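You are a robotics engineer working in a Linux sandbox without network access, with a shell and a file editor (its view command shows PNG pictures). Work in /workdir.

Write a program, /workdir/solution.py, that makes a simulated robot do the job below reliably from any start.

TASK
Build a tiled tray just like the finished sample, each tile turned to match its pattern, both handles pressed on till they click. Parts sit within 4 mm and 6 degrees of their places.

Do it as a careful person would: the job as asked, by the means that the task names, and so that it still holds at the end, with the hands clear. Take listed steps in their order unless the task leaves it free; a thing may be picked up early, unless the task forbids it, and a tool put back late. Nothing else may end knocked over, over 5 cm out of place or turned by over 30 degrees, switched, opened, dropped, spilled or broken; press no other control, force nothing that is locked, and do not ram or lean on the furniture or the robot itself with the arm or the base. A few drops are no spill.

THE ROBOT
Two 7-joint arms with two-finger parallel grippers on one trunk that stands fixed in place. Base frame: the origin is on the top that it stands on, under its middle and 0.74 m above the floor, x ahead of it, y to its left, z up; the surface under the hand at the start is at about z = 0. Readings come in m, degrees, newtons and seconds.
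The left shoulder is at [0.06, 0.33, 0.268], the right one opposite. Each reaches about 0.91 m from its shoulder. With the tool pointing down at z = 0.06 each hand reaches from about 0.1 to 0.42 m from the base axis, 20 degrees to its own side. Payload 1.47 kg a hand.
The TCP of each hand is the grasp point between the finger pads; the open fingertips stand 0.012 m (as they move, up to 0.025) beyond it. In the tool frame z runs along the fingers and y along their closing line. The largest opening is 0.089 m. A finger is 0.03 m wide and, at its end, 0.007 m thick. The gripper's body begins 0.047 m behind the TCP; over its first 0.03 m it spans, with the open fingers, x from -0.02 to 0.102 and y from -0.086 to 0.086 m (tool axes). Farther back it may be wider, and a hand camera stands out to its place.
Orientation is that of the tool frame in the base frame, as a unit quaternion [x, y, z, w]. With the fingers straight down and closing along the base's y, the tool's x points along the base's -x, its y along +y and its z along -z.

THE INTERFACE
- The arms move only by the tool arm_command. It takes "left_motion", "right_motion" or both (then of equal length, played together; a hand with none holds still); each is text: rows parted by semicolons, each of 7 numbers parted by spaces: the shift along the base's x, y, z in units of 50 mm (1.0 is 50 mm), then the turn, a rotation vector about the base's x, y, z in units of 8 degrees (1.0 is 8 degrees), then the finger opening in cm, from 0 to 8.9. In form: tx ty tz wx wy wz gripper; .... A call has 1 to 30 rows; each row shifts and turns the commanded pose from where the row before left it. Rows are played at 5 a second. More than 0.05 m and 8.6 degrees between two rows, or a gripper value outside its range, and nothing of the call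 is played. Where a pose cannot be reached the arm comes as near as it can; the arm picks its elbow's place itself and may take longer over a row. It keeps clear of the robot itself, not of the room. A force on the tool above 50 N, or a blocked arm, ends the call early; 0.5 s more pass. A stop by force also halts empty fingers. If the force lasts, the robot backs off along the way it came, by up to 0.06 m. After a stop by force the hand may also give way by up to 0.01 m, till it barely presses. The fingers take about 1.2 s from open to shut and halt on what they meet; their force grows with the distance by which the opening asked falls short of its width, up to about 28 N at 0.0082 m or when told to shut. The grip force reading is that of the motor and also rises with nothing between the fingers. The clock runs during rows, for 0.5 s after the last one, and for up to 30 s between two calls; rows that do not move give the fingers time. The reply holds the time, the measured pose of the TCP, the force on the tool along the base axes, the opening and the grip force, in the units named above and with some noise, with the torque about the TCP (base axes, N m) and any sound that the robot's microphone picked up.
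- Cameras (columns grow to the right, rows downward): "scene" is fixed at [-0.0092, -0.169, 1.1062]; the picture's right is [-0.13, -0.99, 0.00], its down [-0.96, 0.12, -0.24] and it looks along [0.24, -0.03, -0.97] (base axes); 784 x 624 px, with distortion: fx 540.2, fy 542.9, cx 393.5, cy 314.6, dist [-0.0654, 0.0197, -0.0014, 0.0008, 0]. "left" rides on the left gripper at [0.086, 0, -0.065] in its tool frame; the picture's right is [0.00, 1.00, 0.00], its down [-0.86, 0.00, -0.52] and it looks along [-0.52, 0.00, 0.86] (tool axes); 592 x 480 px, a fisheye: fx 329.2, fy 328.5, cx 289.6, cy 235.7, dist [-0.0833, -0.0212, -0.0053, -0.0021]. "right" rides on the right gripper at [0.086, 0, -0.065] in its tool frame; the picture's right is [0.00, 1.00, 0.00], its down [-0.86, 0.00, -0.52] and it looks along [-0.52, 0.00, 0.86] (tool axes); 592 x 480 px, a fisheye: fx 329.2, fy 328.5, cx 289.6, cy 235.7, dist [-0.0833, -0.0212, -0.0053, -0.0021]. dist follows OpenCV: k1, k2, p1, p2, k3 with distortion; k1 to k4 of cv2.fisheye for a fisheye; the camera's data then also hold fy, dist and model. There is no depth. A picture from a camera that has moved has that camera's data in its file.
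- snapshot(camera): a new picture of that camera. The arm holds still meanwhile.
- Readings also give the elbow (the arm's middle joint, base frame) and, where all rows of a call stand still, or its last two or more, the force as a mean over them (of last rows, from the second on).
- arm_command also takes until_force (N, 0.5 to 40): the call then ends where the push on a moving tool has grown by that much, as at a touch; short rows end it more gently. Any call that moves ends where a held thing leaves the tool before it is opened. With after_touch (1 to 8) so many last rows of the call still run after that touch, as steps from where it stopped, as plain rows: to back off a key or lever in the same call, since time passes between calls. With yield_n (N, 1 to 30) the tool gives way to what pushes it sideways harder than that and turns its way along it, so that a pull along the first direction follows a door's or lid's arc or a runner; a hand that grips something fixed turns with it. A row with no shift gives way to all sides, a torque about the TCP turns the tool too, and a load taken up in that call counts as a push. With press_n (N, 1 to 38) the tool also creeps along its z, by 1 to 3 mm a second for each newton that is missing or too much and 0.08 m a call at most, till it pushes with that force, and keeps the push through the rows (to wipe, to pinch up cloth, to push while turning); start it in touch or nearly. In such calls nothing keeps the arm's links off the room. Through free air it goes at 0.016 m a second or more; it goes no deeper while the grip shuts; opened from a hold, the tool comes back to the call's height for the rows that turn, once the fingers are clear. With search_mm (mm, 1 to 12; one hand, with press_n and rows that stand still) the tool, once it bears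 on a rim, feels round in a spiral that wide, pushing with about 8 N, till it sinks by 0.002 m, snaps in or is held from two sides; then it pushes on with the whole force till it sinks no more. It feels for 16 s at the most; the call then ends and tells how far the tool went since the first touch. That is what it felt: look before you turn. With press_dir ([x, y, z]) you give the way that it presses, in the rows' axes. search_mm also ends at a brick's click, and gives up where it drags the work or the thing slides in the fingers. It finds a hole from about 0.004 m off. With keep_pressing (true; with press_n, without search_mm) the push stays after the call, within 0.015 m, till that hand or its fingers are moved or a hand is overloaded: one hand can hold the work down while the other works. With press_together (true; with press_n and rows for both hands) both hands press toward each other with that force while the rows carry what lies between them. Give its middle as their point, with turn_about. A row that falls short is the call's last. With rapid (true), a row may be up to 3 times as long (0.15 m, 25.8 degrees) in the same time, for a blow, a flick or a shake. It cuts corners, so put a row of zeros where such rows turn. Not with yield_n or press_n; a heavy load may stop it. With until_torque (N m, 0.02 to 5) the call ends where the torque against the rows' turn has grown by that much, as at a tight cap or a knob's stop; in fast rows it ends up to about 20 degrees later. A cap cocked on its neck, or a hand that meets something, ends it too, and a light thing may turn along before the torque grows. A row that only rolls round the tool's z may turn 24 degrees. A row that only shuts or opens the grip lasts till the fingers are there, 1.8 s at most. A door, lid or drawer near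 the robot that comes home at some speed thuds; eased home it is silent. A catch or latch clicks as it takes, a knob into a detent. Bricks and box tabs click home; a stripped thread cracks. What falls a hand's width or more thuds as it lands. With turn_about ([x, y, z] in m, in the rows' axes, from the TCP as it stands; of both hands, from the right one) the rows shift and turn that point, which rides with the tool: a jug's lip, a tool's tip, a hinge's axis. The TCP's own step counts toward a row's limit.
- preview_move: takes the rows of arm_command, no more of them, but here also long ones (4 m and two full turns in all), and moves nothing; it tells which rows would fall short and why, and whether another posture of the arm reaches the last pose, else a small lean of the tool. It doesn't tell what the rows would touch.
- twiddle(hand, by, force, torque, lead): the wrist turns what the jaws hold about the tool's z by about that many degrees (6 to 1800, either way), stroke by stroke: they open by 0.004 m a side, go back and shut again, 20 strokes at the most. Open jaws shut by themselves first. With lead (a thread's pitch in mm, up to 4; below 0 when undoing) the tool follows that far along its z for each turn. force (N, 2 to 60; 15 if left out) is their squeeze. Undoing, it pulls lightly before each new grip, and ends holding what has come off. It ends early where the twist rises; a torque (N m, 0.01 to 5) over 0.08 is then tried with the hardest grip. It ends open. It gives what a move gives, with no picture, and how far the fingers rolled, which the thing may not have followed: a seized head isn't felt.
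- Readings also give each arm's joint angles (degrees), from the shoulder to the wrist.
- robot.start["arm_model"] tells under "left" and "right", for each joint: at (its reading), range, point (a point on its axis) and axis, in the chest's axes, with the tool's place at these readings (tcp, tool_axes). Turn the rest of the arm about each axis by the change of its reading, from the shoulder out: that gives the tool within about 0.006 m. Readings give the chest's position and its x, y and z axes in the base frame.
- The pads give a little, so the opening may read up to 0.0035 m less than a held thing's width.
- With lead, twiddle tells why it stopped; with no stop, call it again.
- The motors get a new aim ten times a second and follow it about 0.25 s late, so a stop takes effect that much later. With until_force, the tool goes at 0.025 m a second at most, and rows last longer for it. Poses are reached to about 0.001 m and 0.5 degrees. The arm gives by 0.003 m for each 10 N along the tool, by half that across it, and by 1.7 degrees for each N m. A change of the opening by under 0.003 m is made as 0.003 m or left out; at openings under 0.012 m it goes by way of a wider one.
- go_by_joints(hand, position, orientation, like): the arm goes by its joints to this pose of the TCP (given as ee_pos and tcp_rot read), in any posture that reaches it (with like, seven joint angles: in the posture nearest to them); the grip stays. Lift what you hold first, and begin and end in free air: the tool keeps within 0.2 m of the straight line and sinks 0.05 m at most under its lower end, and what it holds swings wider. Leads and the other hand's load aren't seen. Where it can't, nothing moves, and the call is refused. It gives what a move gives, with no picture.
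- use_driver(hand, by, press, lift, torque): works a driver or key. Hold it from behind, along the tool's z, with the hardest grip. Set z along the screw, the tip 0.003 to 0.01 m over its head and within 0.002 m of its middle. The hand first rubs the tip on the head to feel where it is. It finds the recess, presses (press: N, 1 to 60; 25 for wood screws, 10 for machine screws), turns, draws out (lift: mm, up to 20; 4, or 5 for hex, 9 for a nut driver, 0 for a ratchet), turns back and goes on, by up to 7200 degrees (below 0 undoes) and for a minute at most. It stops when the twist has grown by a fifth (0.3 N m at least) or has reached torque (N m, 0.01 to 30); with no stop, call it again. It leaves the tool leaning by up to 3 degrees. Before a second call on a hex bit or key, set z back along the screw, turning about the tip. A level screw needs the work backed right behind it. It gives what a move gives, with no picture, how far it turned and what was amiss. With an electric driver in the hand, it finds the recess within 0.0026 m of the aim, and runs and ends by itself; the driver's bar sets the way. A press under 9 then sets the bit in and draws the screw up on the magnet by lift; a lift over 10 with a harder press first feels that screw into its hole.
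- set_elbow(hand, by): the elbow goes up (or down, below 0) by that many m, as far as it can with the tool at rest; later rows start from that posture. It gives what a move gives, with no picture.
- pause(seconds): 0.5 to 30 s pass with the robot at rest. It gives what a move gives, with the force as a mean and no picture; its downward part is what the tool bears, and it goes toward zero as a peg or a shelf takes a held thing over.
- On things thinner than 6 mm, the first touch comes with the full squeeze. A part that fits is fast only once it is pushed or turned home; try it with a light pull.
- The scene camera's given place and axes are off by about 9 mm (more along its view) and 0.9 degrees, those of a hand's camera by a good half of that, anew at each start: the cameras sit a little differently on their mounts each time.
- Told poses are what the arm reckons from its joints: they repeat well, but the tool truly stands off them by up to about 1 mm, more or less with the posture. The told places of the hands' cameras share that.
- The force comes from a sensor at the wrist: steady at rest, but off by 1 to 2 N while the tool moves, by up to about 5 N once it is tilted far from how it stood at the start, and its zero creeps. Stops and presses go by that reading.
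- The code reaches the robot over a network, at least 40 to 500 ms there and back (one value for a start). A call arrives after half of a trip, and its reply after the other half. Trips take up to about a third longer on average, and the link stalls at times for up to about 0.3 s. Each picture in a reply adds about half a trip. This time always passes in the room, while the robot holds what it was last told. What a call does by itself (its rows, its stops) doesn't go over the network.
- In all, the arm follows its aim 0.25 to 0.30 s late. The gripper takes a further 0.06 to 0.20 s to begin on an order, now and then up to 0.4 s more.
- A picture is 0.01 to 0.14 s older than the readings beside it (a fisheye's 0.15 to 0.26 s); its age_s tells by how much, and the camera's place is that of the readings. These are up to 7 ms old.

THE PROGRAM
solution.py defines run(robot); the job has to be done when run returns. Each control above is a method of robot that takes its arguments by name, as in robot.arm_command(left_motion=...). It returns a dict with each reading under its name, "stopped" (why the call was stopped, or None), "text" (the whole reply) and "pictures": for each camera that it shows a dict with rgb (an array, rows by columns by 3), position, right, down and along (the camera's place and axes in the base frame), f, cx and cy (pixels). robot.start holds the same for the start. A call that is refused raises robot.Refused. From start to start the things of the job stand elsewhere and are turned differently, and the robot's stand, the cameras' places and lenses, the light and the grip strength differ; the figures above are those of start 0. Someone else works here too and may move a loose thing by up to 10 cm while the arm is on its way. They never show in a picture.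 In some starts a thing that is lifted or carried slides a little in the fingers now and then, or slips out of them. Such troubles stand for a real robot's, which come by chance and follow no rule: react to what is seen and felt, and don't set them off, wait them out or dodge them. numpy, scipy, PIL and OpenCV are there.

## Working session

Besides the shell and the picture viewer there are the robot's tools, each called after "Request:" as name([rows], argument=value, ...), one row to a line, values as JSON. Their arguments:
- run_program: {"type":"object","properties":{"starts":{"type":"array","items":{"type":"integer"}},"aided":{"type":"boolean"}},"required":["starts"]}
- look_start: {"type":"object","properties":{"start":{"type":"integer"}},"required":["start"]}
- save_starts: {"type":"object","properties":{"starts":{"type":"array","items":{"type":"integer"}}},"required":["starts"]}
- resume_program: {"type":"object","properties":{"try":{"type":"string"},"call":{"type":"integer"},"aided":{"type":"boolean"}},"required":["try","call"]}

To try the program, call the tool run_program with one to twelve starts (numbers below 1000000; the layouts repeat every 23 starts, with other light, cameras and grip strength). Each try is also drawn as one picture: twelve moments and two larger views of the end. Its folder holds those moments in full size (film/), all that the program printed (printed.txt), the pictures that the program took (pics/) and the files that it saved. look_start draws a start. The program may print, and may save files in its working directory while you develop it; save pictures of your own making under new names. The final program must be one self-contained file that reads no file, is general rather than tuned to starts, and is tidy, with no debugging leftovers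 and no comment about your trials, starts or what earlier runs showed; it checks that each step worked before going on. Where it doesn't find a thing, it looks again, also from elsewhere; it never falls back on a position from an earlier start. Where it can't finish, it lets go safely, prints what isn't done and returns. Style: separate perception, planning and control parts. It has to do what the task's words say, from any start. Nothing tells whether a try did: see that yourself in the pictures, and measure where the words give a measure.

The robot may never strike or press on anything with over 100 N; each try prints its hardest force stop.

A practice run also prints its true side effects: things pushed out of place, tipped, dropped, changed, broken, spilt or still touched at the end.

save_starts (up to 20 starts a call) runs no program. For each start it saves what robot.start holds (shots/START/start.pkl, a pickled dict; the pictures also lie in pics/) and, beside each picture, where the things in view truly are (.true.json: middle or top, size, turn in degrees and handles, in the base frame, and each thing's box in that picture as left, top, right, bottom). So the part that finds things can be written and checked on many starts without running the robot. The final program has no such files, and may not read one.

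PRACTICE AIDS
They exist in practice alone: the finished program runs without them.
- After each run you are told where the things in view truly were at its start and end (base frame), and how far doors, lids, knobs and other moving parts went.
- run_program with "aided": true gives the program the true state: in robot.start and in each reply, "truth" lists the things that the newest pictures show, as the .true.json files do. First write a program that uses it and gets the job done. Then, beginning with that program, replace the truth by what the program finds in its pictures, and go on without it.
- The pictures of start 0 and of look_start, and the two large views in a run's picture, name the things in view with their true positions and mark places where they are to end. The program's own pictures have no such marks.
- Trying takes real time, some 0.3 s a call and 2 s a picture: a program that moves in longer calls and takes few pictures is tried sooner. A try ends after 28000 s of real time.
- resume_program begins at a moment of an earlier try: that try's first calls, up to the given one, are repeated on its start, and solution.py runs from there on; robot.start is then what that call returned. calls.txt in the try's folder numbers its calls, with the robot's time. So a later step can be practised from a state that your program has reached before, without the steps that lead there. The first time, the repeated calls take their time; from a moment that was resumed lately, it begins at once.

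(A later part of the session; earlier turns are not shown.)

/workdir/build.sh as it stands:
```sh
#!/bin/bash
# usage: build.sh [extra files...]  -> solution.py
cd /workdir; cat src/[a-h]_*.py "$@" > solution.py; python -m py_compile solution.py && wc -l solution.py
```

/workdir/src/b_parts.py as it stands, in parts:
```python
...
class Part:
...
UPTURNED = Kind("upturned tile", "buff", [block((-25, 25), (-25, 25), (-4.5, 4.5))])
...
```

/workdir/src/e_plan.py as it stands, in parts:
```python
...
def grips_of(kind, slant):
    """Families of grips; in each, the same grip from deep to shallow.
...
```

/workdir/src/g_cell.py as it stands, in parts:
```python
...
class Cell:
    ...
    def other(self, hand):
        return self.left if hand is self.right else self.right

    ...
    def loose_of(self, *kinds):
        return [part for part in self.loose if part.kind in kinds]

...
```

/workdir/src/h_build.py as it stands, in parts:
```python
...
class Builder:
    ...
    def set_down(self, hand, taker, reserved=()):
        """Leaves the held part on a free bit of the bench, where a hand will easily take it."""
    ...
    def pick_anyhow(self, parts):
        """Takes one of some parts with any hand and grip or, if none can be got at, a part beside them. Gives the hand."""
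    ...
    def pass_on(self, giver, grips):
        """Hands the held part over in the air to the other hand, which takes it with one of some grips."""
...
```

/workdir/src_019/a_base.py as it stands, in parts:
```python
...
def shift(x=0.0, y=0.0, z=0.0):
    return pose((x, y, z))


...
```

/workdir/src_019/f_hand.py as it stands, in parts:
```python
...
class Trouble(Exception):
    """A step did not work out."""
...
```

```bash
cd /workdir; cat src/d_arm.py
```

```text
# ======================================================================================
# Planning: the arms and the room they move in
# ======================================================================================

def hand_spheres(opening):
    """Gripper and camera in the tool frame, without the flat ends of the fingers."""
    tip, half = fingertip(opening), opening / 2
    parts = [beads(0.041, (0, 0, -0.15), (0, 0, -0.085)), beads(0.021, (0.045, 0, -0.105), (0.088, 0, -0.07))]
    for side in (1, -1):
        parts += [beads(0.02, (0, side * 0.04, -0.088), (0, side * (half + 0.023), tip - 0.063), step=0.02),
                  beads(0.016, (0, side * (half + 0.006), tip - 0.035)),
                  beads(0.012, (0, side * (0.046 + 0.36 * opening), tip - 0.063 - 0.18 * opening))]
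    return np.vstack(parts)


def finger_spheres(opening):
    """The flat ends of the fingers in the tool frame."""
    return np.array([(x, side * (opening / 2 + 0.0035), fingertip(opening) - back, 0.0035)
                     for x in np.linspace(-0.012, 0.012, 5) for side in (1, -1) for back in (0.0035, 0.012)])


class Arm:
    """Kinematics of one arm. Links and axes are those of the right arm folded up; the left one mirrors it."""

    FOLDED = np.array([0, 0, 0, np.pi, 0, 0, 0])
    POINTS = np.array([(0, 0, .268), (0, 0, .268), (0, 0, .561), (.0525, 0, .561), (.13, 0, .2185),
                       (.13, 0, .2185), (.206, 0, .1215)])
    TOOL = pose((.206, 0, -.0285), X * np.pi)
    LINKS = (beads(.048, (0, 0, .05), (0, 0, .15)),
             beads(.048, (0, 0, .19), (0, 0, .268), (0, .04, .268)),
             beads(.047, (0, .085, .268), (0, .085, .375), (0, 0, .385), (0, 0, .44)),
             beads(.046, (0, 0, .48), (.0525, 0, .561), (.0525, -.04, .561)),
             beads(.045, (.0525, -.08, .561), (.13, -.08, .48), (.13, 0, .48), (.13, 0, .42)),
             np.vstack([beads(.042, (.13, 0, .385), (.13, -.01, .35)),
                        beads(.033, (.13, -.04, .335), (.13, -.07, .29), (.13, -.072, .2185))]),
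             beads(.043, (.13, -.035, .2185), (.13, .04, .2185), (.206, 0, .2185), (.206, 0, .16)))
    LIMIT_MARGIN = 7 * DEG

    def __init__(self, side, model):
        self.side = side
        mirror = 1 if side == "right" else -1
        self.base = np.array([*model["point"][0][:2], 0.0])
        self.axes = np.array([Z * mirror, Y, Z * mirror, Y, -Z * mirror, Y, -Z * mirror])
        self.points = self.POINTS + self.base
        self.tool = shift(*self.base) @ self.TOOL
        self.links = [moved_spheres(shift(*self.base), link * [1, mirror, 1, 1]) for link in self.LINKS]
        self.low, self.high = np.array(model["range"]).T * DEG + [[self.LIMIT_MARGIN], [-self.LIMIT_MARGIN]]
        self.high[3] += DEG                             # near the base the elbow has to fold nearly shut
        self.low[3], self.low[5] = 45 * DEG, 10 * DEG   # neither the elbow nor the wrist is ever straight

    def frames(self, postures):
        """How each link is moved from the folded arm: [..., 8, 4, 4]."""
        postures = np.asarray(postures) - self.FOLDED
        frames = [np.broadcast_to(np.eye(4), postures.shape[:-1] + (4, 4))]
        for joint, (axis, point) in enumerate(zip(self.axes, self.points)):
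            step = frames[0].copy()
            step[..., :3, :3] = rotations(axis, postures[..., joint])
            step[..., :3, 3] = point - step[..., :3, :3] @ point
            frames.append(frames[-1] @ step)
        return np.stack(frames, -3)

    def tool_poses(self, postures):
        return self.frames(postures)[..., 7, :, :] @ self.tool

    def spheres(self, postures, hand):
        """Centres [..., n, 3], radii and link numbers of the arm with the given spheres on its tool."""
        links = self.links + [moved_spheres(self.tool, hand)]
        frames = self.frames(postures)
        centres = [link[:, :3] @ np.swapaxes(frames[..., i, :3, :3], -1, -2) + frames[..., i, None, :3, 3]
                   for i, link in enumerate(links)]
        numbers = np.repeat(np.arange(8), [len(link) for link in links])
        return np.concatenate(centres, -2), np.vstack(links)[:, 3], numbers

    def postures(self, tool):
        """Postures within the joints' ranges that reach a pose, in closed form for a sweep of the last joint."""
        axes, shoulder, elbow, wrist = self.axes, self.points[0], self.points[3], self.points[4]
        roll = np.tile(np.linspace(self.low[6], self.high[6], 57), 4)
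        first, second = np.repeat([[0, 0, 1, 1], [0, 1, 0, 1]], 57, axis=1)
        moved = tool @ inverse(self.tool)
        wrist_turn = moved[:3, :3] @ rotations(axes[6], -roll)
        centre = apply(moved, self.points[6]) + rotate(wrist_turn, wrist - self.points[6])
        fore, upper = wrist - elbow, shoulder - elbow
        bend = angles_giving(axes[3], fore, upper, (fore @ fore + upper @ upper - norm(centre - shoulder) ** 2) / 2)[1]
        from_fore = elbow - wrist + rotate(rotations(axes[3], -bend), upper)
        from_wrist = unrotate(wrist_turn, shoulder - centre)
        twist = np.choose(first, angles_giving(axes[4], axes[5], from_fore, dot(axes[5], from_wrist)))
        nod = angle_about(axes[5], from_wrist, unrotate(rotations(axes[4], twist), from_fore))
        lower = rotations(axes[3], bend) @ rotations(axes[4], twist) @ rotations(axes[5], nod)
        upper_turn = wrist_turn @ np.swapaxes(lower, -1, -2)
        lean = np.choose(second, angles_giving(axes[1], axes[2], axes[0], rotate(upper_turn, axes[2]) @ axes[0]))
        swing = angle_about(axes[0], rotate(rotations(axes[1], lean), axes[2]), rotate(upper_turn, axes[2]))
        rest = np.swapaxes(rotations(axes[0], swing) @ rotations(axes[1], lean), -1, -2) @ upper_turn
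        swivel = angle_about(axes[2], X, rotate(rest, X))
        found = wrap(np.c_[swing, lean, swivel, bend, twist, nod, roll]) + self.FOLDED
        return found[self.within_range(found)]

    def within_range(self, postures, slack=0.0):
        return ((postures >= self.low - slack - 1e-9) & (postures <= self.high + slack + 1e-9)).all(-1)

    def follow(self, postures, goal, steps=4):
        """Where postures drift when rows take the tool straight to a goal: [steps, n, 7]; nan if they fail."""
        start, trail = self.tool_poses(postures[0]), []
        for share in np.arange(1, steps + 1) / steps:
            aim = blend(start, goal, share)
            for _ in range(2):
                frames = self.frames(postures)
                tools = frames[:, 7] @ self.tool
                axes = rotate(frames[:, :7, :3, :3], self.axes)
                points = rotate(frames[:, :7, :3, :3], self.points) + frames[:, :7, :3, 3]
                jacobian = np.concatenate([np.cross(axes, tools[:, None, :3, 3] - points), axes], -1)
                twist = np.cross(tools[:, :3, :3], aim[:3, :3], axis=-2).sum(-1) / 2
                error = np.c_[aim[:3, 3] - tools[:, :3, 3], twist]
                gram = np.swapaxes(jacobian, 1, 2) @ jacobian + 1e-5 * np.eye(6)
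                postures = postures + rotate(jacobian, np.linalg.solve(gram, error[..., None])[..., 0])
            reached = norm(self.tool_poses(postures)[:, :3, 3] - aim[:3, 3]) < MM
            trail.append(np.where(reached[:, None], postures, np.nan))
        return np.array(trail)

    def awkwardness(self, postures):
        """Small for an upright elbow, an untwisted forearm and joints far from their stops."""
        elbow = self.frames(postures)[..., 3, :, :] @ np.append(self.points[3], 1)
        room = np.minimum(postures - self.low, self.high - postures)
        return (0.5 * abs(postures[..., 2]) + 0.5 * abs(postures[..., 4]) + 0.15 * postures[..., 4] ** 2
                + 3 * (0.57 - elbow[..., 2]) + 2 * np.maximum(0.25 - room, 0).sum(-1))


MAST = np.vstack([beads(.05, (0, 0, .03), (0, 0, .05)), beads(.035, (.05, 0, .09), (-.08, 0, .09)),
                  beads(.022, (0, 0, .12), (-.2, 0, .8))])


def sphere_gaps(centres, radii, others, other_radii):
    """The least gap between two sets of spheres, for each leading index."""
    squares = (dot(centres, centres)[..., None] + dot(others, others)[..., None, :]
               - 2 * centres @ np.swapaxes(others, -1, -2))
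    return (np.sqrt(np.maximum(squares, 0)) - radii[:, None] - other_radii).min((-1, -2))


def self_gaps(centres, radii, links):
    pairs = ((links <= 1, links >= 4), (links == 2, links >= 5), ((links == 3) | (links == 4), links == 7))
    gaps = [sphere_gaps(centres[..., a, :], radii[a], centres[..., b, :], radii[b]) for a, b in pairs]
    forearm = sphere_gaps(centres[..., links == 5, :], radii[links == 5], centres[..., links == 7, :], radii[links == 7])
    return np.min(gaps + [forearm + 0.01], 0)


class Obstacles:
    """All that one arm has to keep clear of."""

    def __init__(self, arm, fixtures, parts, other_arm_spheres):
        self.arm, self.other = arm, other_arm_spheres
        self.fixtures = boxes_of(fixtures) if fixtures else None
        self.parts = boxes_of(parts) if parts else None

    def gaps(self, postures, hand):
        """The room to spare toward the robot itself, toward the fixtures, and toward the bench with its parts: [..., 3]."""
        centres, radii, links = self.arm.spheres(postures, hand)
        own = self_gaps(centres, radii, links) - 0.015
        centres, radii = centres[..., links > 1, :], radii[links > 1]
        own = np.min([own, sphere_gaps(centres, radii, MAST[:, :3], MAST[:, 3]) - 0.012,
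                      sphere_gaps(centres, radii, *self.other) - 0.025], 0)
        fixed = (box_gaps(centres, *self.fixtures).min(-1) - radii).min(-1) - 0.003 if self.fixtures else np.ones_like(own)
        low = centres[..., 2] - radii
        near = low < 0.1
        if self.parts and near.any():
            low[near] = np.minimum(low[near], box_gaps(centres[near], *self.parts).min(-1)
                                   - np.broadcast_to(radii, low.shape)[near])
        return np.stack([own, fixed, low.min(-1)], -1)

    def clear(self, postures, hand, margins):
        return (self.gaps(postures, hand) > margins).all(-1)


# Room to keep in free air, in the order of Obstacles.gaps: moves by the joints stray from the way that was planned.
WIDE_MARGINS, NARROW_MARGINS = np.array([(0.007, 0.03, 0.018), (0.007, 0.015, 0.012)])


class Reach:
    """A way to use an arm: the tool's poses from the first on, the posture for the first, and what it costs."""

    def __init__(self, poses, cost=0.0, **details):
        self.poses, self.cost, self.posture = poses, cost, None
        self.__dict__.update(details)


def travel(a, b):
    return norm((a - b) * (1, 1, .7, 1, .7, .5, .35))


def best_reach(obstacles, options, hand, start=None, margins=0.0):
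    """The cheapest option for which the arm has a posture that is clear all along; None if there is none."""
    arm = obstacles.arm
    postures = [arm.postures(option.poses[0]) for option in options]
    owners = np.repeat(np.arange(len(options)), [len(found) for found in postures])
    if not len(owners):
        return None
    postures = np.vstack(postures)
    costs = arm.awkwardness(postures) + np.array([option.cost for option in options])[owners]
    if start is not None:
        costs += 0.5 * travel(postures, start)
    best, order = None, np.argsort(costs)
    for batch in np.array_split(order, len(order) // 40 + 1):
        if best and costs[batch[0]] > best.cost:
            break
        batch = batch[obstacles.clear(postures[batch], hand, margins)]
        for owner in np.unique(owners[batch]):
            chosen = batch[owners[batch] == owner]
            trail = postures[chosen][None]
            for goal in options[owner].poses[1:]:
                alive = np.isfinite(trail[-1]).all(-1)
                chosen, trail = chosen[alive], trail[:, alive]
                if len(chosen):
                    trail = np.concatenate([trail, arm.follow(trail[-1], goal)])
            alive = arm.within_range(trail, 2 * DEG).all(0)
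            if not alive.any():
                continue
            chosen, trail = chosen[alive], trail[:, alive]
            gaps = obstacles.gaps(trail, hand).min(0)
            total = np.where((gaps > margins).all(-1), costs[chosen] + 50 * np.maximum(0.025 - gaps[:, :2].min(-1), 0), np.inf)
            if total.min() < (best.cost if best else np.inf):
                best = Reach(**{k: v for k, v in vars(options[owner]).items() if k != "cost"}, cost=total.min())
                best.posture = postures[chosen[total.argmin()]]
    return best


# Lean of the shoulder and bend of the elbow, in degrees, for stops on a way that is not straight.
STOPOVERS = np.array([(-25, 110), (-5, 110), (15, 110), (-25, 140), (-5, 140), (-16, 155), (-25, 163)])


def plan_route(obstacles, start, goal, hand, margins, refused, carrying):
    """Postures to pass on the way to a goal, each leg straight in the joints; None if no way is clear.

    The margins shrink only toward an end that lacks them. Legs like those that the robot has refused are left out.
    A load is kept low, so that it has not far to fall.
    """
    arm = obstacles.arm
    ends = np.array([start, goal])
    at_ends = obstacles.gaps(ends, hand) - 0.003

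    def clear(postures):
        tapered = at_ends + 2 * margins * travel(postures[:, None], ends)[..., None]
        return obstacles.clear(postures, hand, np.minimum(margins, tapered.min(1)))

    @functools.lru_cache(None)
    def leg_clear(i, j):
        if any(travel(nodes[i], a) + travel(nodes[j], b) < 0.45 for a, b in refused):
            return False
        postures = np.linspace(nodes[i], nodes[j], int(travel(nodes[i], nodes[j]) / 0.04) + 4)
        path = arm.tool_poses(postures)[:, :3, 3]
        bulge = norm(path - np.linspace(path[0], path[-1], len(path))).max()
        return bulge < 0.18 and path[:, 2].min() > min(path[0, 2], path[-1, 2]) - 0.035 and clear(postures).all()

    nodes = [start, goal]
    if leg_clear(0, 1):
        return [goal]
    stops = [arm.follow(end[None], shift(z=rise) @ arm.tool_poses(end))[-1, 0] for end in ends for rise in (0.04, 0.12, 0.22)]
    for share, (lean, bend) in itertools.product((0, .25, .5, .75, 1), STOPOVERS * DEG):
        swing, _, swivel, _, _, _, roll = (1 - share) * start + share * goal
        stops.append(np.array([swing + swivel, lean, 0, bend, 0, np.pi - lean - bend, roll]))
        stops.append(np.array([swing, lean, swivel, bend, 0, np.pi - lean - bend, roll]))
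    stops = np.array(stops)
    stops = stops[arm.within_range(stops, 2 * DEG)]
    nodes += list(stops[clear(stops)])
    heights = arm.tool_poses(np.array(nodes))[:, 2, 3]
    lengths = travel(np.array(nodes)[:, None], np.array(nodes)[None]) + 0.3 + 15 * carrying * np.maximum(heights - 0.09, 0)
    for _ in range(400):
        total, before = dijkstra(lengths, indices=0, return_predecessors=True)
        if total[1] > 100:
            return None
        path = [1]
        while path[0] != 0:
            path.insert(0, before[path[0]])
        blocked = next(((i, j) for i, j in zip(path, path[1:]) if not leg_clear(i, j)), None)
        if blocked is None:
            return [nodes[i] for i in path[1:]]
        lengths[blocked] = 1000
    return None


def viewing_options(target, distance, unlike=None):
    """Tool poses from which the camera has a point in its clear field; costlier if turned like a given yaw."""
    options = []
    in_tool = apply(NOMINAL_MOUNT, np.array([0, -np.sin(12 * DEG), np.cos(12 * DEG)]) * distance)
    for yaw, pitch in itertools.product(np.arange(0, 360, 30) * DEG, (0, 15 * DEG, -15 * DEG)):
        tool = tool_pose((0, 0, 0), yaw, pitch)
        tool[:3, 3] = target - apply(tool, in_tool)
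        cost = 0.0 if pitch >= 0 else 0.8
        if unlike is not None:
            cost += sum(3 * max(1 - abs(wrap(yaw - other)) / (75 * DEG), 0) for other in unlike)
        options.append(Reach([tool], cost, yaw=yaw))
    return options
```

```bash
cd /workdir; cat src/c_see.py; cat src/c_shape.py
```

```text
# ======================================================================================
# Perception: pictures, tiles and the cameras' mounts
# ======================================================================================

NOMINAL_MOUNT = shift(.08625, 0, -.0647) @ turn(Y, -31.13 * DEG) @ turn(Z, 90 * DEG)
TILE_GRID = grid(np.arange(100) - 49.5, np.arange(100) - 49.5) * 0.5 * MM
BRIGHTNESS_AND_HUE = np.float32([[.33, .33, .33], [.7, -.7, 0], [.4, .4, -.8]]).T


class Camera:
    """What is learnt of a hand's camera: how it sits on the tool, and the colour in which it shows the bench."""

    def __init__(self):
        self.mount = NOMINAL_MOUNT
        self.white = np.ones(3, np.float32)
        self.calibrated = False


class View:
    """A picture of a hand's fisheye camera, with the pose of the tool when it was taken."""

    def __init__(self, picture, camera, position, opening):
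        self.picture, self.camera, self.focal = picture, camera, picture["f"]
        self.rgb = picture["rgb"].astype(np.float32) / 255
        axes = Rotation.from_matrix(np.array([picture["right"], picture["down"], picture["along"]]).T).as_matrix()
        self.tool = shift(*position)
        self.tool[:3, :3] = axes @ NOMINAL_MOUNT[:3, :3].T
        self.gripper = Part(gripper_kind(opening), self.tool)

    @property
    def eye(self):
        return (self.tool @ self.camera.mount)[:3, 3]

    def project(self, points, mount=None):
        local = apply(inverse(self.tool @ (self.camera.mount if mount is None else mount)), points)
        radius = norm(local[..., :2]) + 1e-12
        angle = np.minimum(np.arctan2(radius, local[..., 2]), 1.2)
        scale = angle * np.polyval([*self.picture["dist"][::-1], 1], angle ** 2) / radius
        lens = self.picture
        return local[..., :2] * scale[..., None] * (lens["f"], lens["fy"]) + (lens["cx"], lens["cy"])

    def colours_at(self, pixels):
        """Colours at a 2-D array of pixels, relative to the bench's colour."""
        rgb = cv2.remap(self.rgb, np.float32(pixels), None, cv2.INTER_LINEAR, borderMode=cv2.BORDER_REPLICATE)
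        return rgb / self.camera.white

    def colours(self, points):
        return self.colours_at(self.project(points))

    def sees(self, points, others=()):
        """Whether points lie in the picture, hidden neither by the gripper nor by other parts."""
        pixels = self.project(points)
        height, width = self.rgb.shape[:2]
        seen = ((pixels > 4) & (pixels < (width - 5, height - 5))).all(-1)
        seen &= norm(pixels - (self.picture["cx"], self.picture["cy"])) < 0.87 * self.focal
        for part in (self.gripper, *others):
            if seen.any():
                seen[seen] = ~hidden_by(part, self.eye, points[seen])
        return seen


def hidden_by(part, eye, points):
    eye, points = apply(inverse(part.pose), eye), apply(inverse(part.pose), points)
    low, high = np.minimum(points.min(0), eye), np.maximum(points.max(0), eye)
    hidden = np.zeros(len(points), bool)
    for solid in part.kind.solids:
        if (solid.corners.min(0) < high).all() and (solid.corners.max(0) > low).all():
            hidden |= solid.hides(eye, points)
    return hidden


class Doubt:
    """How far a pose may be off: standard deviations along and about the axes of a frame."""

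    def __init__(self, shifts_mm, turns_degrees, frame=None):
        self.spread = np.r_[np.array(shifts_mm) * MM, np.array(turns_degrees) * DEG]
        self.frame = frame

    def frame_for(self, part):
        return flat_pose(*part.pose[:3, 3], yaw_of(part.pose)) if self.frame is None else self.frame

    def motions(self, frame, points):
        """How points move for each of the six unknowns, taken in standard deviations: [n, 6, 3]."""
        axes = frame[:3, :3].T
        turns = np.cross(axes, (points - frame[:3, 3])[:, None])
        return np.concatenate([np.broadcast_to(axes, turns.shape), turns], 1) * self.spread[:, None]

    def change(self, frame, unknowns):
        step = unknowns * self.spread
        return frame @ pose(step[:3], step[3:]) @ inverse(frame)


def flat_doubt(shift_mm, turn_degrees):
    """For a thing that lies level at a known height."""
    return Doubt((shift_mm, shift_mm, 0.4), (0.1, 0.1, turn_degrees))


def tile_evidence(view, tile, doubt, frame, blur, others):
    """Normal equations for the move that fits a tile's pattern to a picture, and how well it matches; None if hidden.

    Glare and shadows change the pattern's contrast from spot to spot, so only fine detail is compared, and locally.
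    """
    points = apply(tile.pose, TILE_GRID)
    seen = np.kron(view.sees(points[2::4, 2::4], others), np.ones((4, 4), np.uint8))
    seen = np.float32(cv2.erode(seen, np.ones((5, 5)), borderValue=0, iterations=2)[::2, ::2, None])
    if seen.mean() < 0.35 or (view.eye - tile.pose[:3, 3]) @ tile.pose[:3, 2] < 0:
        return None
    spread = np.hypot(0.9 * norm(view.eye - tile.pose[:3, 3]) / view.focal / (0.5 * MM), blur)
    face = cv2.GaussianBlur(tile.kind.face, (0, 0), spread, borderType=cv2.BORDER_REPLICATE)
    shown = cv2.GaussianBlur(view.colours(points), (0, 0), blur, borderType=cv2.BORDER_REPLICATE)

    def around(values, reach):
        sums = cv2.GaussianBlur(np.float32(np.dstack([values * seen, seen])), (0, 0), reach, borderType=cv2.BORDER_CONSTANT)
        return sums[..., :-1] / (sums[..., -1:] + 1e-6)

    def detail(values):
        return (values - around(values, 1 + 0.8 * spread)) * seen

    def product(a, b):
        return around(dot(a, b)[..., None], 3 + spread)

    expected, shown = detail(face[::2, ::2]), detail(shown[::2, ::2])
    tint = np.linalg.lstsq(expected.reshape(-1, 3), shown.reshape(-1, 3), rcond=None)[0]
    tinted = expected @ tint
    contrast = np.maximum(product(tinted, shown) / (product(tinted, tinted) + 1e-6), 0.05)
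    rest = shown - contrast * tinted
    noise = product(rest, rest)
    slopes = np.stack([g[::2, ::2] @ tint * contrast for g in np.gradient(face, 0.5 * MM, axis=(0, 1))], 2)
    points = points[::2, ::2].reshape(-1, 3)
    motions, sight = doubt.motions(frame, points) @ tile.pose[:3, :3], (points - view.eye) @ tile.pose[:3, :3]
    slides = motions[..., :2] - motions[..., 2:] * (sight[:, :2] / sight[:, 2:])[:, None]
    effects = np.moveaxis(detail(-(slides @ slopes.reshape(-1, 2, 3)).reshape(50, 50, 18)).reshape(50, 50, 6, 3), 2, 0)
    weighted = (effects / (25 * noise + 2 * noise.mean() + 1e-6)).reshape(6, -1)
    expected, shown = expected @ BRIGHTNESS_AND_HUE, shown @ BRIGHTNESS_AND_HUE
    energy = product(expected, expected) * seen
    likeness = product(shown, expected) / np.sqrt((product(shown, shown) + 1e-5) * (energy + 1e-6))
    return weighted @ effects.reshape(6, -1).T, weighted @ rest.ravel(), np.average(likeness, weights=energy)


def fit_tile(views, tile, doubt, others=()):
    """Moves a tile till its pattern matches the nearest pictures of it. Gives the tile and how well it matches."""
    frame, moved, unknowns, middle = doubt.frame_for(tile), tile, np.zeros(6), tile.pose[:3, 3]
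    views = sorted(views, key=lambda view: norm(view.eye - middle) + (not view.sees(middle[None], others)[0]))[:4]
    for blur in (6, 4, 2.5, 1.5, 1.2, 1.2):
        evidence = list(filter(None, (tile_evidence(view, moved, doubt, frame, blur, others) for view in views)))
        if not evidence:
            return tile, 0.0
        firmness, pulls, matches = zip(*evidence)
        unknowns += np.linalg.solve(sum(firmness) + np.eye(6), sum(pulls) - unknowns)
        moved = Part(tile.kind, doubt.change(frame, unknowns) @ tile.pose)
    return moved, max(matches)


def tile_guesses(view, centre, reach):
    """Tiles whose pattern roughly shows within reach of a point, at that point's height; the likeliest first."""
    step = 2.5 * MM
    count = int((reach + 0.03) / step)
    fine = (np.arange(-2 * count, 2 * count) + 0.5) * step / 2
    faces = [(kind, quarter, np.ascontiguousarray(np.rot90(cv2.resize(kind.face[5:-5, 5:-5], (18, 18),
              interpolation=cv2.INTER_AREA), quarter))) for kind in TILES for quarter in range(4)]
    guesses = []
    for yaw in np.arange(0, 90, 11.25) * DEG:
        frame = flat_pose(*centre, yaw)
        plane = view.colours(apply(frame, grid(fine, fine)))
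        plane = cv2.resize(plane, None, fx=0.5, fy=0.5, interpolation=cv2.INTER_AREA)
        scores = np.array([cv2.matchTemplate(plane, face, cv2.TM_CCOEFF_NORMED) for _, _, face in faces])
        best = scores.max(0)
        for i, j in np.argwhere((best > 0.45) & (best == cv2.dilate(best, np.ones((9, 9))))):
            kind, quarter, _ = faces[scores[:, i, j].argmax()]
            place = frame @ flat_pose((i + 9 - count) * step, (j + 9 - count) * step, 0, quarter * np.pi / 2)
            if norm(place[:3, 3] - centre) < reach:
                guesses.append((best[i, j], Part(kind, place)))
    return apart([tile for _, tile in sorted(guesses, key=lambda guess: -guess[0])], 0.015)


def apart(parts, distance):
    """The parts that keep a distance from all kept before them."""
    kept = []
    for part in parts:
        if all(norm(part.pose[:2, 3] - other.pose[:2, 3]) > distance for other in kept):
            kept.append(part)
    return kept


GOOD_TILE_MATCH = 0.75


def find_tiles(view, centre, reach):
    """The tiles that lie level within reach of a point, at that point's height."""
    fits = [fit_tile([view], guess, flat_doubt(5, 10)) for guess in tile_guesses(view, centre, reach)]
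    return apart([tile for tile, match in sorted(fits, key=lambda fit: -fit[1]) if match > GOOD_TILE_MATCH], 0.04)


def calibrate(camera, views, centre):
    """Finds the mount for which the tiles about a point lie in the same places in all views. Tells whether it is sure."""
    sightings = []
    for view in views:
        sightings += [(view, tile) for tile in find_tiles(view, centre, 0.2)]
    for _ in range(2):
        if len(sightings) < 12:
            return False
        tiles = apart([tile for _, tile in sightings], 0.04)
        places = np.array([tile.pose[:3, 3] for tile in tiles])
        owners = [norm(places - tile.pose[:3, 3]).argmin() for _, tile in sightings]
        pixels = [view.project(tile.pose[:3, 3]) for view, tile in sightings]

        def mount_of(unknowns):
            return NOMINAL_MOUNT @ pose(unknowns[:3], unknowns[3:6])

        def misses(unknowns):
            mount = mount_of(unknowns)
            points = np.c_[unknowns[7:].reshape(-1, 2), np.full(len(tiles), TILE_ON_RACK + unknowns[6])]
            seen = {view: view.project(points, mount) for view in views}
            errors = [seen[view][owner] - pixel for (view, _), owner, pixel in zip(sightings, owners, pixels)]
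            return np.r_[np.ravel(errors), unknowns[:7] / np.array([.02, .02, .02, .04, .04, .04, .001])]

        found = least_squares(misses, np.r_[np.zeros(7), places[:, :2].ravel()], x_scale=MM, loss="soft_l1", f_scale=0.4)
        camera.mount = mount_of(found.x)
        errors = norm(found.fun[:-7].reshape(-1, 2))
        places[:, :2], places[:, 2] = found.x[7:].reshape(-1, 2), TILE_ON_RACK
        fits = [(view, *fit_tile([view], Part(tile.kind, flat_pose(*places[owner], yaw_of(tile.pose))), flat_doubt(2, 3)))
                for (view, tile), owner, error in zip(sightings, owners, errors) if error < 3]
        sightings = [(view, tile) for view, tile, match in fits if match > GOOD_TILE_MATCH]
    turn_doubt = 0.5 * np.sqrt(np.diag(np.linalg.pinv(found.jac.T @ found.jac))[3:6].max())
    return len(sightings) >= 12 and np.median(errors) < 0.8 and turn_doubt < 0.1 * DEG


def bench_colour(views):
    """The commonest bright colour of the bench's top."""
    samples = []
    for view in views:
        points = grid(np.arange(0.1, 0.72, 0.01), view.eye[1] + np.arange(-0.3, 0.3, 0.01))
        samples.append((view.colours(points) * view.camera.white)[view.sees(points)])
    samples = np.vstack(samples)
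    return np.median(samples[samples.sum(1) > np.quantile(samples.sum(1), 0.45)], axis=0)


# ======================================================================================
# Perception: wooden parts and handles, by their outlines
# ======================================================================================

def colour_level(colour, rgb):
    """Rises by about 1 from the bench into a part of that colour, and is above 0 only within one."""
    redness = np.log((rgb[..., 0] + 0.03) / (rgb[..., 1] + 0.03))
    if colour == "black":
        return np.minimum(np.log(0.36 / (rgb.max(-1) + 0.03)) / 0.6, (0.45 - redness) / 0.12)
    if colour == "buff":
        yellowness = np.log((rgb[..., 1] + 0.03) / (rgb[..., 2] + 0.03))
        return np.minimum(0.12 - abs(redness - 0.22), 0.5 - yellowness) / 0.12
    return np.minimum((redness - (0.3 if colour == "dark wood" else 0.12)) / 0.16, 2.2)


def outline_points(view, part, fellows, others):
    """Points on a part's outline that a view shows against something unlike it; its fellows move with it.

    Gives them with their outward normals, with whether the bare bench shows beside them, and with whether
    it would show on both sides if the part and its fellows were not there.
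    """
    eye = apply(inverse(part.pose), view.eye)
    edges, normals = (np.concatenate(found) for found in zip(*(solid.outline(eye) for solid in part.kind.plain)))
    spans = norm(unit(edges[:, 0] - eye) - unit(edges[:, 1] - eye)) * view.focal
    counts = np.ceil((spans - 2.5) / 6).astype(int)
    shares = np.array([(step + 0.5) / count for count in counts for step in range(count)])[:, None]
    edges, normals = np.repeat(edges, counts, 0), np.repeat(normals, counts, 0) @ part.pose[:3, :3].T
    points = apply(part.pose, edges[:, 0] + shares * (edges[:, 1] - edges[:, 0]))
    beside, within = (points + normals * pixels * norm(points - view.eye)[:, None] / view.focal for pixels in (2.5, -3))
    ground, under = (view.eye + (spots - view.eye) * (view.eye[2] + 3 * MM) / np.maximum(view.eye[2] - spots[:, 2:], 0.01)
                     for spots in (beside, within))
    rest = [other for other in fellows + others if other is not part]
    keep = view.sees(beside, rest) & view.sees(ground, [part] + [o for o in rest if o.kind.colour == part.kind.colour])
    on_bench = view.sees(ground[keep], rest)
    return points[keep], normals[keep], on_bench, on_bench & view.sees(under[keep], others)


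class Profiles:
    """The pictures across the expected outlines of some parts, from inside to outside.

    Offsets count in pixels, or in strides of a given length where the pixels are finer.
    """

    def __init__(self, views, parts, others, doubt, frame, reach, stride):
        self.offsets = np.arange(-2 * reach - 9, 2 * reach + 10) / 2
        outlines = [(view, part, *outline_points(view, part, parts, others)) for view in views for part in parts]
        rows = [self._sample(*outline, doubt, frame, stride) for outline in outlines if len(outline[2])]
        self.count = sum(len(row[0]) for row in rows)
        if rows:
            self.effects, self.steps, self.slopes, self.noise, self.weights = (np.concatenate(column) for column in zip(*rows))

    def _sample(self, view, part, points, normals, on_bench, telling, doubt, frame, stride):
        pixels = view.project(points)
        along = unit(view.project(points + 0.1 * MM * np.cross(normals, unit(points - view.eye))) - pixels)
        across = along[:, ::-1] * (1, -1)
        gain = dot(view.project(points + 0.1 * MM * normals) - pixels, across) / (0.1 * MM)
        strides = np.sign(gain) * np.maximum(abs(gain) * stride, 1)
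        across, gain = across * strides[:, None], gain / strides
        lines = pixels[:, None] + self.offsets[:, None] * across[:, None]
        rgb = np.mean([view.colours_at(lines + aside * along[:, None]) for aside in (-1.2, 0, 1.2)], 0)
        level = colour_level(part.kind.colour, rgb)
        if part.kind in (*RAILS, UPTURNED):     # with a sheen on it or in shade, either may look like light wood
            level[on_bench] = colour_level("light wood", rgb)[on_bench]
        inside, outside = np.roll(level, 4, 1), np.roll(level, -4, 1)
        steps = np.clip(inside - outside, 0, 1) * np.clip(1 + 2 * np.maximum(inside, np.roll(level, 9, 1)), 0, 1)
        steps[:, :9] = steps[:, -4:] = 0
        effects = dot(doubt.motions(frame, points), normals[:, None]) * gain[:, None]
        noise = np.where(normals[:, 2] < -0.05, 2.0, 0.5)   # an edge that faces downward borders on its own shadow
        return effects, steps, norm(np.gradient(rgb ** 2.2, axis=1)), noise, np.where(telling, 1, 0.15)

    def search(self, unknowns, scale):
        """The change of the unknowns, among random ones, that puts most of the outline on a step in colour."""
        tries = np.random.default_rng(0).normal(size=(2500, 6)) * scale * np.linspace(0, 1.6, 2500)[:, None] ** 0.5
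        blur = 0.5 + 0.15 * scale * np.sqrt(np.mean(np.sum(self.effects ** 2, 1)))
        steps = cv2.GaussianBlur(self.steps * np.clip(self.slopes / 0.1, 0.1, 1), (0, 1), 2 * blur).ravel()
        width = len(self.offsets)
        columns = np.clip(np.round(2 * tries @ self.effects.T) + width // 2, 0, width - 1).astype(int)
        support = steps[columns + np.arange(self.count) * width] @ self.leverage().sum(1)
        return tries[np.argmax(support * (1 - 0.01 * np.sum((tries + unknowns) ** 2, 1)))]

    def leverage(self):
        """Each point's share in fixing each of the unknowns that matter."""
        squares = self.effects ** 2
        squares = squares[:, squares.max(0) > 0.15 * np.median(np.sort(squares.max(0))[-3:])] * self.weights[:, None]
        return squares / squares.sum(0)

    def refine(self, unknowns):
        """The change of the unknowns that puts the outline on the sharpest edges nearby."""
        evidence = self.slopes * self.steps * np.exp(-(self.offsets / 3) ** 2)
        rows, peak = np.arange(self.count), np.clip(evidence.argmax(1), 1, len(self.offsets) - 2)
        before, top, after = (self.slopes[rows, peak + k] for k in (-1, 0, 1))
        found = self.offsets[peak] + np.clip((after - before) / (4 * np.maximum(2 * top - before - after, 1e-6)), -.4, .4)
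        trust, change = self.weights * self.steps[rows, peak] * np.minimum(top / 0.06, 1) / self.noise ** 2 / 4, np.zeros(6)
        for scale in (4, 2, 1, 1):
            weights = trust / (1 + ((found - self.effects @ change) / (scale * self.noise)) ** 2)
            weighted = self.effects.T * weights
            change = np.linalg.solve(weighted @ self.effects + np.eye(6), weighted @ found - unknowns)
        return change

    def match(self):
        """The share of the outline that lies on a step in colour, for the unknown that is worst supported."""
        hits = self.steps[:, abs(self.offsets) <= 1].max(1)
        return (hits @ self.leverage()).min()


def fit_outlines(views, parts, doubt, others=()):
    """Moves some parts as one till their outlines match the pictures. Gives the change and how well they match."""
    frame, coarse = doubt.frame_for(parts[0]), 0.7 * MM
    others = [other for other in others if other not in parts]

    def fit(searches):
        unknowns = np.zeros(6)
        for scale, stride in [(scale, coarse) for scale in searches] + [(0, coarse), (0, 0), (0, 0), (None, coarse)]:
            change = doubt.change(frame, unknowns)
            moved = [Part(part.kind, change @ part.pose) for part in parts]
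            profiles = Profiles(views, moved, others, doubt, frame, int(50 * (scale or 0)) + 3, stride)
            if profiles.count < 15:
                return np.eye(4), 0.0
            if scale is None:
                return change, profiles.match()
            unknowns += profiles.search(unknowns, scale) if scale else profiles.refine(unknowns)

    near = fit(())
    if near[1] > 0.88:
        return near
    far = fit((1, 0.7, 0.25))
    return far if far[1] > near[1] + 0.03 else near


def footprint_guesses(views, model, area, others, count):
    """Where a resting part's footprint stands out in its colour, within an area of the bench; the likeliest first."""
    step, half = 3 * MM, 52
    points = grid(*(np.arange(low - half * step, high + half * step, step) for low, high in area.T), model.pose[2, 3])
    shown, seen = 0, 0.2
    for view in views:
        ground = (view.eye + (points - view.eye) * view.eye[2] / (view.eye[2] - model.pose[2, 3]))[..., :2]
        sees = cv2.resize(np.float32(view.sees(points[1::3, 1::3], others)), points.shape[1::-1])
        sees *= ((ground > area[0]) & (ground < area[1])).all(-1)
        shown = shown + sees * np.clip(0.3 + colour_level(model.kind.colour, view.colours(points)), 0, 1)
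        seen = seen + sees
    shown = np.float32(shown / seen)
    models, scores = [Part(model.kind, turn(Z, yaw) @ model.pose) for yaw in np.arange(0, 360, 4) * DEG], []
    for turned in models:
        inside = np.zeros((2 * half + 1, 2 * half + 1), np.float32)
        for solid in turned.kind.plain:
            hull = cv2.convexHull(np.int32((apply(turned.pose, solid.corners)[:, 1::-1] / step + half) * 16))
            cv2.fillConvexPoly(inside, hull, 1, shift=4)
        inside = cv2.erode(inside, np.ones((2, 2)))
        around = cv2.dilate(inside, np.ones((9, 9))) - cv2.dilate(inside, np.ones((5, 5)))
        scores.append(cv2.matchTemplate(shown, inside / inside.sum() - around / around.sum(), cv2.TM_CCORR))
    scores, points = np.array(scores), points[half:-half, half:-half]
    best = scores.max(0)
    peaks = np.argwhere((best > 0.2) & (best == cv2.dilate(best, np.ones((7, 7)))))
    return apart([Part(model.kind, shift(*points[i, j, :2]) @ models[scores[:, i, j].argmax()].pose)
                  for i, j in sorted(peaks, key=lambda peak: -best[tuple(peak)])[:20 * count]], 0.015)[:count]


# ======================================================================================
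# Perception: any loose part
# ======================================================================================

ANY_LIE = Doubt((3, 3, 3), (4, 2.5, 2))


def rolls_of(kind):
    """The turns about its length in which a part can rest, the usual ones first."""
    return np.array((0, 95, -95) if kind is HANDLE else (0, 90, -90, 180) if kind in RAILS else (0,)) * DEG


def good_match(kind):
    return {"glaze": GOOD_TILE_MATCH, "black": 0.6}.get(kind.colour, 0.7)


def fit_part(views, part, doubt, others):
    """Moves a part till it matches the pictures. Gives a new part and how well it matches."""
    others = [other for other in others if other is not part]
    if part.kind in TILES:
        return fit_tile(views, part, doubt, others)
    change, match = fit_outlines(views, [part], doubt, others)
    return Part(part.kind, change @ part.pose), match


def levels_under(part, others):
    """The heights of the level tops that a part may rest on."""
    tops = [(other, apply(other.pose, other.kind.plain[0].corners)[:, 2].max())
            for other in others if other.kind in (RACK, BOARD, *TILES)]
    return [0.0] + [top for other, top in tops if box_gaps(np.append(part.pose[:2, 3], top), *boxes_of([other])).min() < 0.015]


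def meet(part, others):
    """Whether a part would take up room that others have. The fixtures' bounds are too rough to count."""
    others = [other for other in others if other.kind is not FIXTURES]
    cores = [apply(part.pose @ solid.frame, list(itertools.product(
        *(np.linspace(3 * MM - half, half - 3 * MM, int(half / 0.007) + 2) for half in solid.half)))) for solid in part.kind.plain]
    return bool(others) and box_gaps(np.vstack(cores), *boxes_of(others, pins=False)).min() < 0


def fit_loose(views, part, others):
    """Fits a part in any lie, but takes it to rest flat where that suits the pictures as well."""
    others = [other for other in others if other is not part]
    free, match = fit_part(views, part, ANY_LIE, others)
    level = flat_pose(*free.pose[:3, 3], yaw_of(free.pose))
    flat = min((Part(part.kind, level @ turn(X, roll)).resting(height)
                for roll in rolls_of(part.kind) for height in levels_under(free, others)),
               key=lambda model: np.ptp(model.corners() - free.corners(), axis=0).max()
               + gap_between(model.pose, free.pose)[0] + meet(model, others))
    if abs(flat.corners() - free.corners()).max() < 10 * MM and (part.kind not in TILES or tilt_of(free.pose) < 6 * DEG):
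        flat, flat_match = fit_part(views, flat, flat_doubt(2, 1.5), others)
        if flat_match > match - 0.1:
            return flat, flat_match
    return free, match


def find_shapes(views, kind, wanted, area, others):
    """Up to so many parts without a pattern. Unusual lies are tried only if some are still missing."""
    found, rolls = [], rolls_of(kind)
    usual = rolls[:2 if kind is HANDLE else 1]
    for tried, height, surety in ((usual, 0, 0.17), (rolls, 0, 0.05), (rolls, 8 * MM, 0.05), (rolls, 0.02, 0.05)):
        if len(found) == wanted:
            break
        around, models = others + found, [Part(kind, turn(X, roll)).resting(height) for roll in tried]
        fits = [fit_loose(views, guess, around) if height else fit_part(views, guess, flat_doubt(4, 2.5), around)
                for model in models for guess in footprint_guesses(views, model, area, around, 3 * wanted + 4)]
        for part, match in sorted(fits, key=lambda fit: -fit[1]):
            if match > good_match(kind) + surety and len(found) < wanted and not meet(part, others + found):
                found.append(part)
    return found


def all_tiles(views, others):
    """The twelve tiles or as many as the pictures show, wherever they lie."""
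    fits, tiles = [], []
    for view in views:
        for guess in tile_guesses(view, np.append(view.eye[:2], TILE_ON_RACK), 0.3):
            if all(norm(guess.pose[:2, 3] - tile.pose[:2, 3]) > 0.02 for tile, match in fits if match > 0.87):
                rough, match = fit_tile([view], guess, Doubt((5, 5, 4), (3, 3, 10)), others)
                fits += [fit_loose(views, rough, others)] if match > GOOD_TILE_MATCH else []
        tiles = apart([tile for tile, match in sorted(fits, key=lambda fit: -fit[1]) if match > GOOD_TILE_MATCH], 0.03)
        if len(tiles) >= 12:
            break
    return tiles


def rack_middle(tiles):
    """The y of the middle one of the rack's three slats, from the tiles on them."""
    ys = np.array([tile.pose[1, 3] for tile in tiles])
    slats = np.round((ys - np.median(ys)) / 0.085)
    return np.median(ys - 0.085 * slats)
```

```bash
cd /workdir; cat > flipdev.py <<'EOF'

_advance, _flipped = Builder.advance, []
def _adv(s):
    c = s.cell
    if len(_flipped) < 1 and all(slot.part for slot in c.tray.long_rails):
        _flipped.append(1)
        hand = s.pick_anyhow(c.loose_of(*TILES))
        hand.held = Part(UPTURNED, hand.held.pose @ shift(z=-.0045))
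        s.pass_on(hand, [family[0] for family in grips_of(UPTURNED, 0) if family[0].roll])
        s.set_down(c.other(hand), hand)
        raise Trouble("TEST: a tile was laid face down")
    return _advance(s)
Builder.advance = _adv
EOF
./build.sh dev.py flipdev.py; cat tb.sh trf.sh; ls runs | tail -15
```

```text
2507 solution.py
#!/bin/bash
# tb.sh run [lines]: lines before each trouble
grep -B${2:-4} '^>>> Setb' runs/$1/trace.txt | cut -c1-${3:-170}
tr () 
{ 
    awk "/#$2 /,/#$3 /" runs/$1/trace.txt | sed 's/ q\[[^]]*\]//; s/{.until_force.: /u/' | cut -c1-${4:-150}
}
018_start33
018_start42
018_start43
019_start14
019_start17
019_start25
019_start28
019_start30
019_start34
019_start35
019_start36
019_start47
019_start49
019_start55
019_start65
```

Request:
run_program(starts=[48,56,51])

```text
start 48: the program ran to its end; ended at 1601 s after 756 calls; force stops 0; side effects: none; picture: runs/020_start48/film.png
truly, at the start (base frame, m): tray bottom middle [0.355, -0.061, 0.02], turned -162.0 degrees; corner tile middle [0.285, 0.248, 0.013], turned -87.0 degrees; border tile middle [0.2, 0.248, 0.013], turned -4.0 degrees; border tile middle [0.464, 0.243, 0.013], turned 177.0 degrees; corner tile middle [0.459, 0.333, 0.013], turned -5.0 degrees; border tile middle [0.37, 0.335, 0.013], turned -91.0 degrees; flower tile middle [0.285, 0.161, 0.013], turned 0.0 degrees; flower tile middle [0.37, 0.248, 0.013], turned 3.0 degrees; border tile middle [0.203, 0.342, 0.013], turned -94.0 degrees; corner tile middle [0.285, 0.335, 0.013], turned 1.0 degrees; border tile middle [0.196, 0.164, 0.013], turned 97.0 degrees; border tile middle [0.454, 0.161, 0.013], turned -171.0 degrees; corner tile middle [0.37, 0.161, 0.013], turned 3.0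 degrees; long rail middle [0.334, -0.242, 0.01], turned -2.0 degrees; short rail middle [0.317, -0.328, 0.01], turned -2.0 degrees; long rail middle [0.366, -0.288, 0.01], turned 1.0 degrees
truly, at the end (base frame, m): tray bottom middle [0.308, -0.047, 0.02], turned 172.0 degrees; corner tile middle [0.226, -0.087, 0.013], turned 82.0 degrees; border tile middle [0.383, -0.057, 0.013], turned -98.0 degrees; border tile middle [0.34, 0.001, 0.013], turned -8.0 degrees; corner tile middle [0.389, -0.006, 0.013], turned -98.0 degrees; border tile middle [0.234, -0.038, 0.013], turned 82.0 degrees; flower tile middle [0.334, -0.05, 0.013], turned 172.0 degrees; flower tile middle [0.284, -0.044, 0.013], turned -8.0 degrees; border tile middle [0.325, -0.101, 0.013], turned 172.0 degrees; corner tile middle [0.375, -0.108, 0.013], turned 172.0 degrees; border tile middle [0.276, -0.094, 0.013], turned 172.0 degrees; border tile middle [0.29, 0.007, 0.013], turned -8.0 degrees; corner tile middle [0.241, 0.015, 0.013], turned -8.0 degrees; long rail middle [0.296, -0.131, 0.018], turned -8.0 degrees; short rail middle [0.199, -0.031, 0.018], turned 82.0 degrees; long rail middle [0.319, 0.037, 0.018], turned -8.0 degrees
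#87 Setback: a long rail is not in the right hand
#180 Setback: a upturned tile is not in the left hand
#231 Setback: a border tile is not in the left hand
#302 Setback: a corner tile is not in the left hand
#415 Setback: a corner tile is not in the left hand
#756 The tray is finished.
#756 cpu 325 pics 168

start 56: the program ran to its end; ended at 1930 s after 1008 calls; force stops 0; side effects: none; picture: runs/020_start56/film.png
truly, at the start (base frame, m): tray bottom middle [0.37, -0.492, 0.02], turned -137.0 degrees; corner tile middle [0.285, -0.152, 0.013], turned -87.0 degrees; border tile middle [0.209, -0.145, 0.013], turned -6.0 degrees; border tile middle [0.459, -0.154, 0.013], turned -173.0 degrees; corner tile middle [0.455, -0.065, 0.013], turned -2.0 degrees; border tile middle [0.372, -0.068, 0.013], turned -94.0 degrees; flower tile middle [0.285, -0.239, 0.013], turned 0.0 degrees; flower tile middle [0.37, -0.148, 0.013], turned 4.0 degrees; border tile middle [0.202, -0.064, 0.013], turned -95.0 degrees; corner tile middle [0.287, -0.064, 0.013], turned -1.0 degrees; border tile middle [0.2, -0.239, 0.013], turned 93.0 degrees; border tile middle [0.45, -0.241, 0.013], turned 177.0 degrees; corner tile middle [0.37, -0.239, 0.013], turned 3.0 degrees; long rail middle [0.122, -0.568, 0.01], turned -79.0 degrees; short rail middle [0.29, -0.723, 0.01], turned 177.0 degrees; long rail middle [0.344, -0.673, 0.01], turned -3.0 degrees
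truly, at the end (base frame, m): tray bottom middle [0.29, -0.535, 0.02], turned -135.0 degrees; corner tile middle [0.274, -0.624, 0.013], turned 135.0 degrees; border tile middle [0.237, -0.587, 0.013], turned 135.0 degrees; border tile middle [0.235, -0.516, 0.013], turned 45.0 degrees; corner tile middle [0.201, -0.552, 0.013], turned 45.0 degrees; border tile middle [0.271, -0.481, 0.013], turned 45.0 degrees; flower tile middle [0.273, -0.552, 0.013], turned 45.0 degrees; flower tile middle [0.308, -0.517, 0.013], turned -135.0 degrees; border tile middle [0.309, -0.589, 0.013], turned -135.0 degrees; corner tile middle [0.306, -0.446, 0.013], turned -45.0 degrees; border tile middle [0.343, -0.481, 0.013], turned -45.0 degrees; border tile middle [0.345, -0.554, 0.013], turned -135.0 degrees; corner tile middle [0.38, -0.518, 0.013], turned -135.0 degrees; long rail middle [0.35, -0.595, 0.018], turned -135.0 degrees; short rail middle [0.368, -0.458, 0.018], turned -45.0 degrees; long rail middle [0.23, -0.475, 0.018], turned 45.0 degrees
#132 Setback: TEST: a tile was laid face down
#185 Setback: could not see: corner tile
#220 Setback: a corner tile is not in the right hand
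#294 Setback: a border tile is not in the right hand
#418 Setback: a border tile is not in the right hand
#632 Setback: a short rail is not in the right hand
#716 Setback: a handle is not in the right hand
#816 Setback: the handle does not find its pin
#851 Setback: a handle is not in the right hand
#1008 The tray is finished.
#1008 cpu 422 pics 219

start 51: the program ran to its end; ended at 3081 s after 1342 calls; force stops 0; side effects: none; picture: runs/020_start51/film.png
truly, at the start (base frame, m): tray bottom middle [0.351, -0.254, 0.02], turned 4.0 degrees; corner tile middle [0.285, 0.048, 0.013], turned -87.0 degrees; border tile middle [0.2, 0.048, 0.013], turned -4.0 degrees; border tile middle [0.463, 0.047, 0.013], turned -179.0 degrees; corner tile middle [0.455, 0.135, 0.013], turned -2.0 degrees; border tile middle [0.37, 0.135, 0.013], turned -91.0 degrees; flower tile middle [0.285, -0.039, 0.013], turned 0.0 degrees; flower tile middle [0.37, 0.042, 0.013], turned 4.0 degrees; border tile middle [0.208, 0.133, 0.013], turned -92.0 degrees; corner tile middle [0.289, 0.134, 0.013], turned 3.0 degrees; border tile middle [0.198, -0.033, 0.013], turned 97.0 degrees; border tile middle [0.462, -0.04, 0.013], turned 179.0 degrees; corner tile middle [0.37, -0.039, 0.013], turned 3.0 degrees; long rail middle [0.271, -0.423, 0.01], turned 5.0 degrees; short rail middle [0.46, -0.506, 0.01], turned -174.0 degrees; long rail middle [0.139, -0.502, 0.01], turned 3.0 degrees
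truly, at the end (base frame, m): tray bottom middle [0.348, -0.212, 0.02], turned -85.0 degrees; corner tile middle [0.407, -0.282, 0.013], turned -174.0 degrees; border tile middle [0.355, -0.287, 0.013], turned -175.0 degrees; border tile middle [0.397, -0.182, 0.013], turned -84.0 degrees; corner tile middle [0.305, -0.292, 0.013], turned 96.0 degrees; border tile middle [0.341, -0.138, 0.013], turned 5.0 degrees; flower tile middle [0.346, -0.188, 0.013], turned -85.0 degrees; flower tile middle [0.351, -0.238, 0.013], turned 95.0 degrees; border tile middle [0.299, -0.242, 0.013], turned 96.0 degrees; corner tile middle [0.29, -0.143, 0.013], turned 6.0 degrees; border tile middle [0.402, -0.232, 0.013], turned -84.0 degrees; border tile middle [0.294, -0.193, 0.013], turned 96.0 degrees; corner tile middle [0.392, -0.132, 0.013], turned -84.0 degrees; long rail middle [0.433, -0.204, 0.018], turned 95.0 degrees; short rail middle [0.359, -0.321, 0.018], turned -174.0 degrees; long rail middle [0.264, -0.22, 0.018], turned -85.0 degrees
#106 Setback: the long rail finds no pin under it
#188 Setback: TEST: a tile was laid face down
#238 Setback: could not see: border tile
#370 Setback: a border tile is not in the right hand
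#451 Setback: a border tile is not in the right hand
#529 Setback: could not see: flower tile
#808 Setback: a handle is not in the left hand
#858 Setback: the fingers met something on their way down
#907 Setback: the fingers met something on their way down
#937 Setback: the fingers met something on their way down
#986 Setback: the fingers met something on their way down
#1035 Setback: the fingers met something on their way down
#1078 Setback: no hand can take a handle
#1124 Setback: the fingers met something on their way down
#1167 Setback: no hand can take a handle
#1202 Setback: the fingers met something on their way to the other hand
#1263 Setback: the handle finds no pin under it
#1342 The tray is finished.
#1342 cpu 1247 pics 384
```

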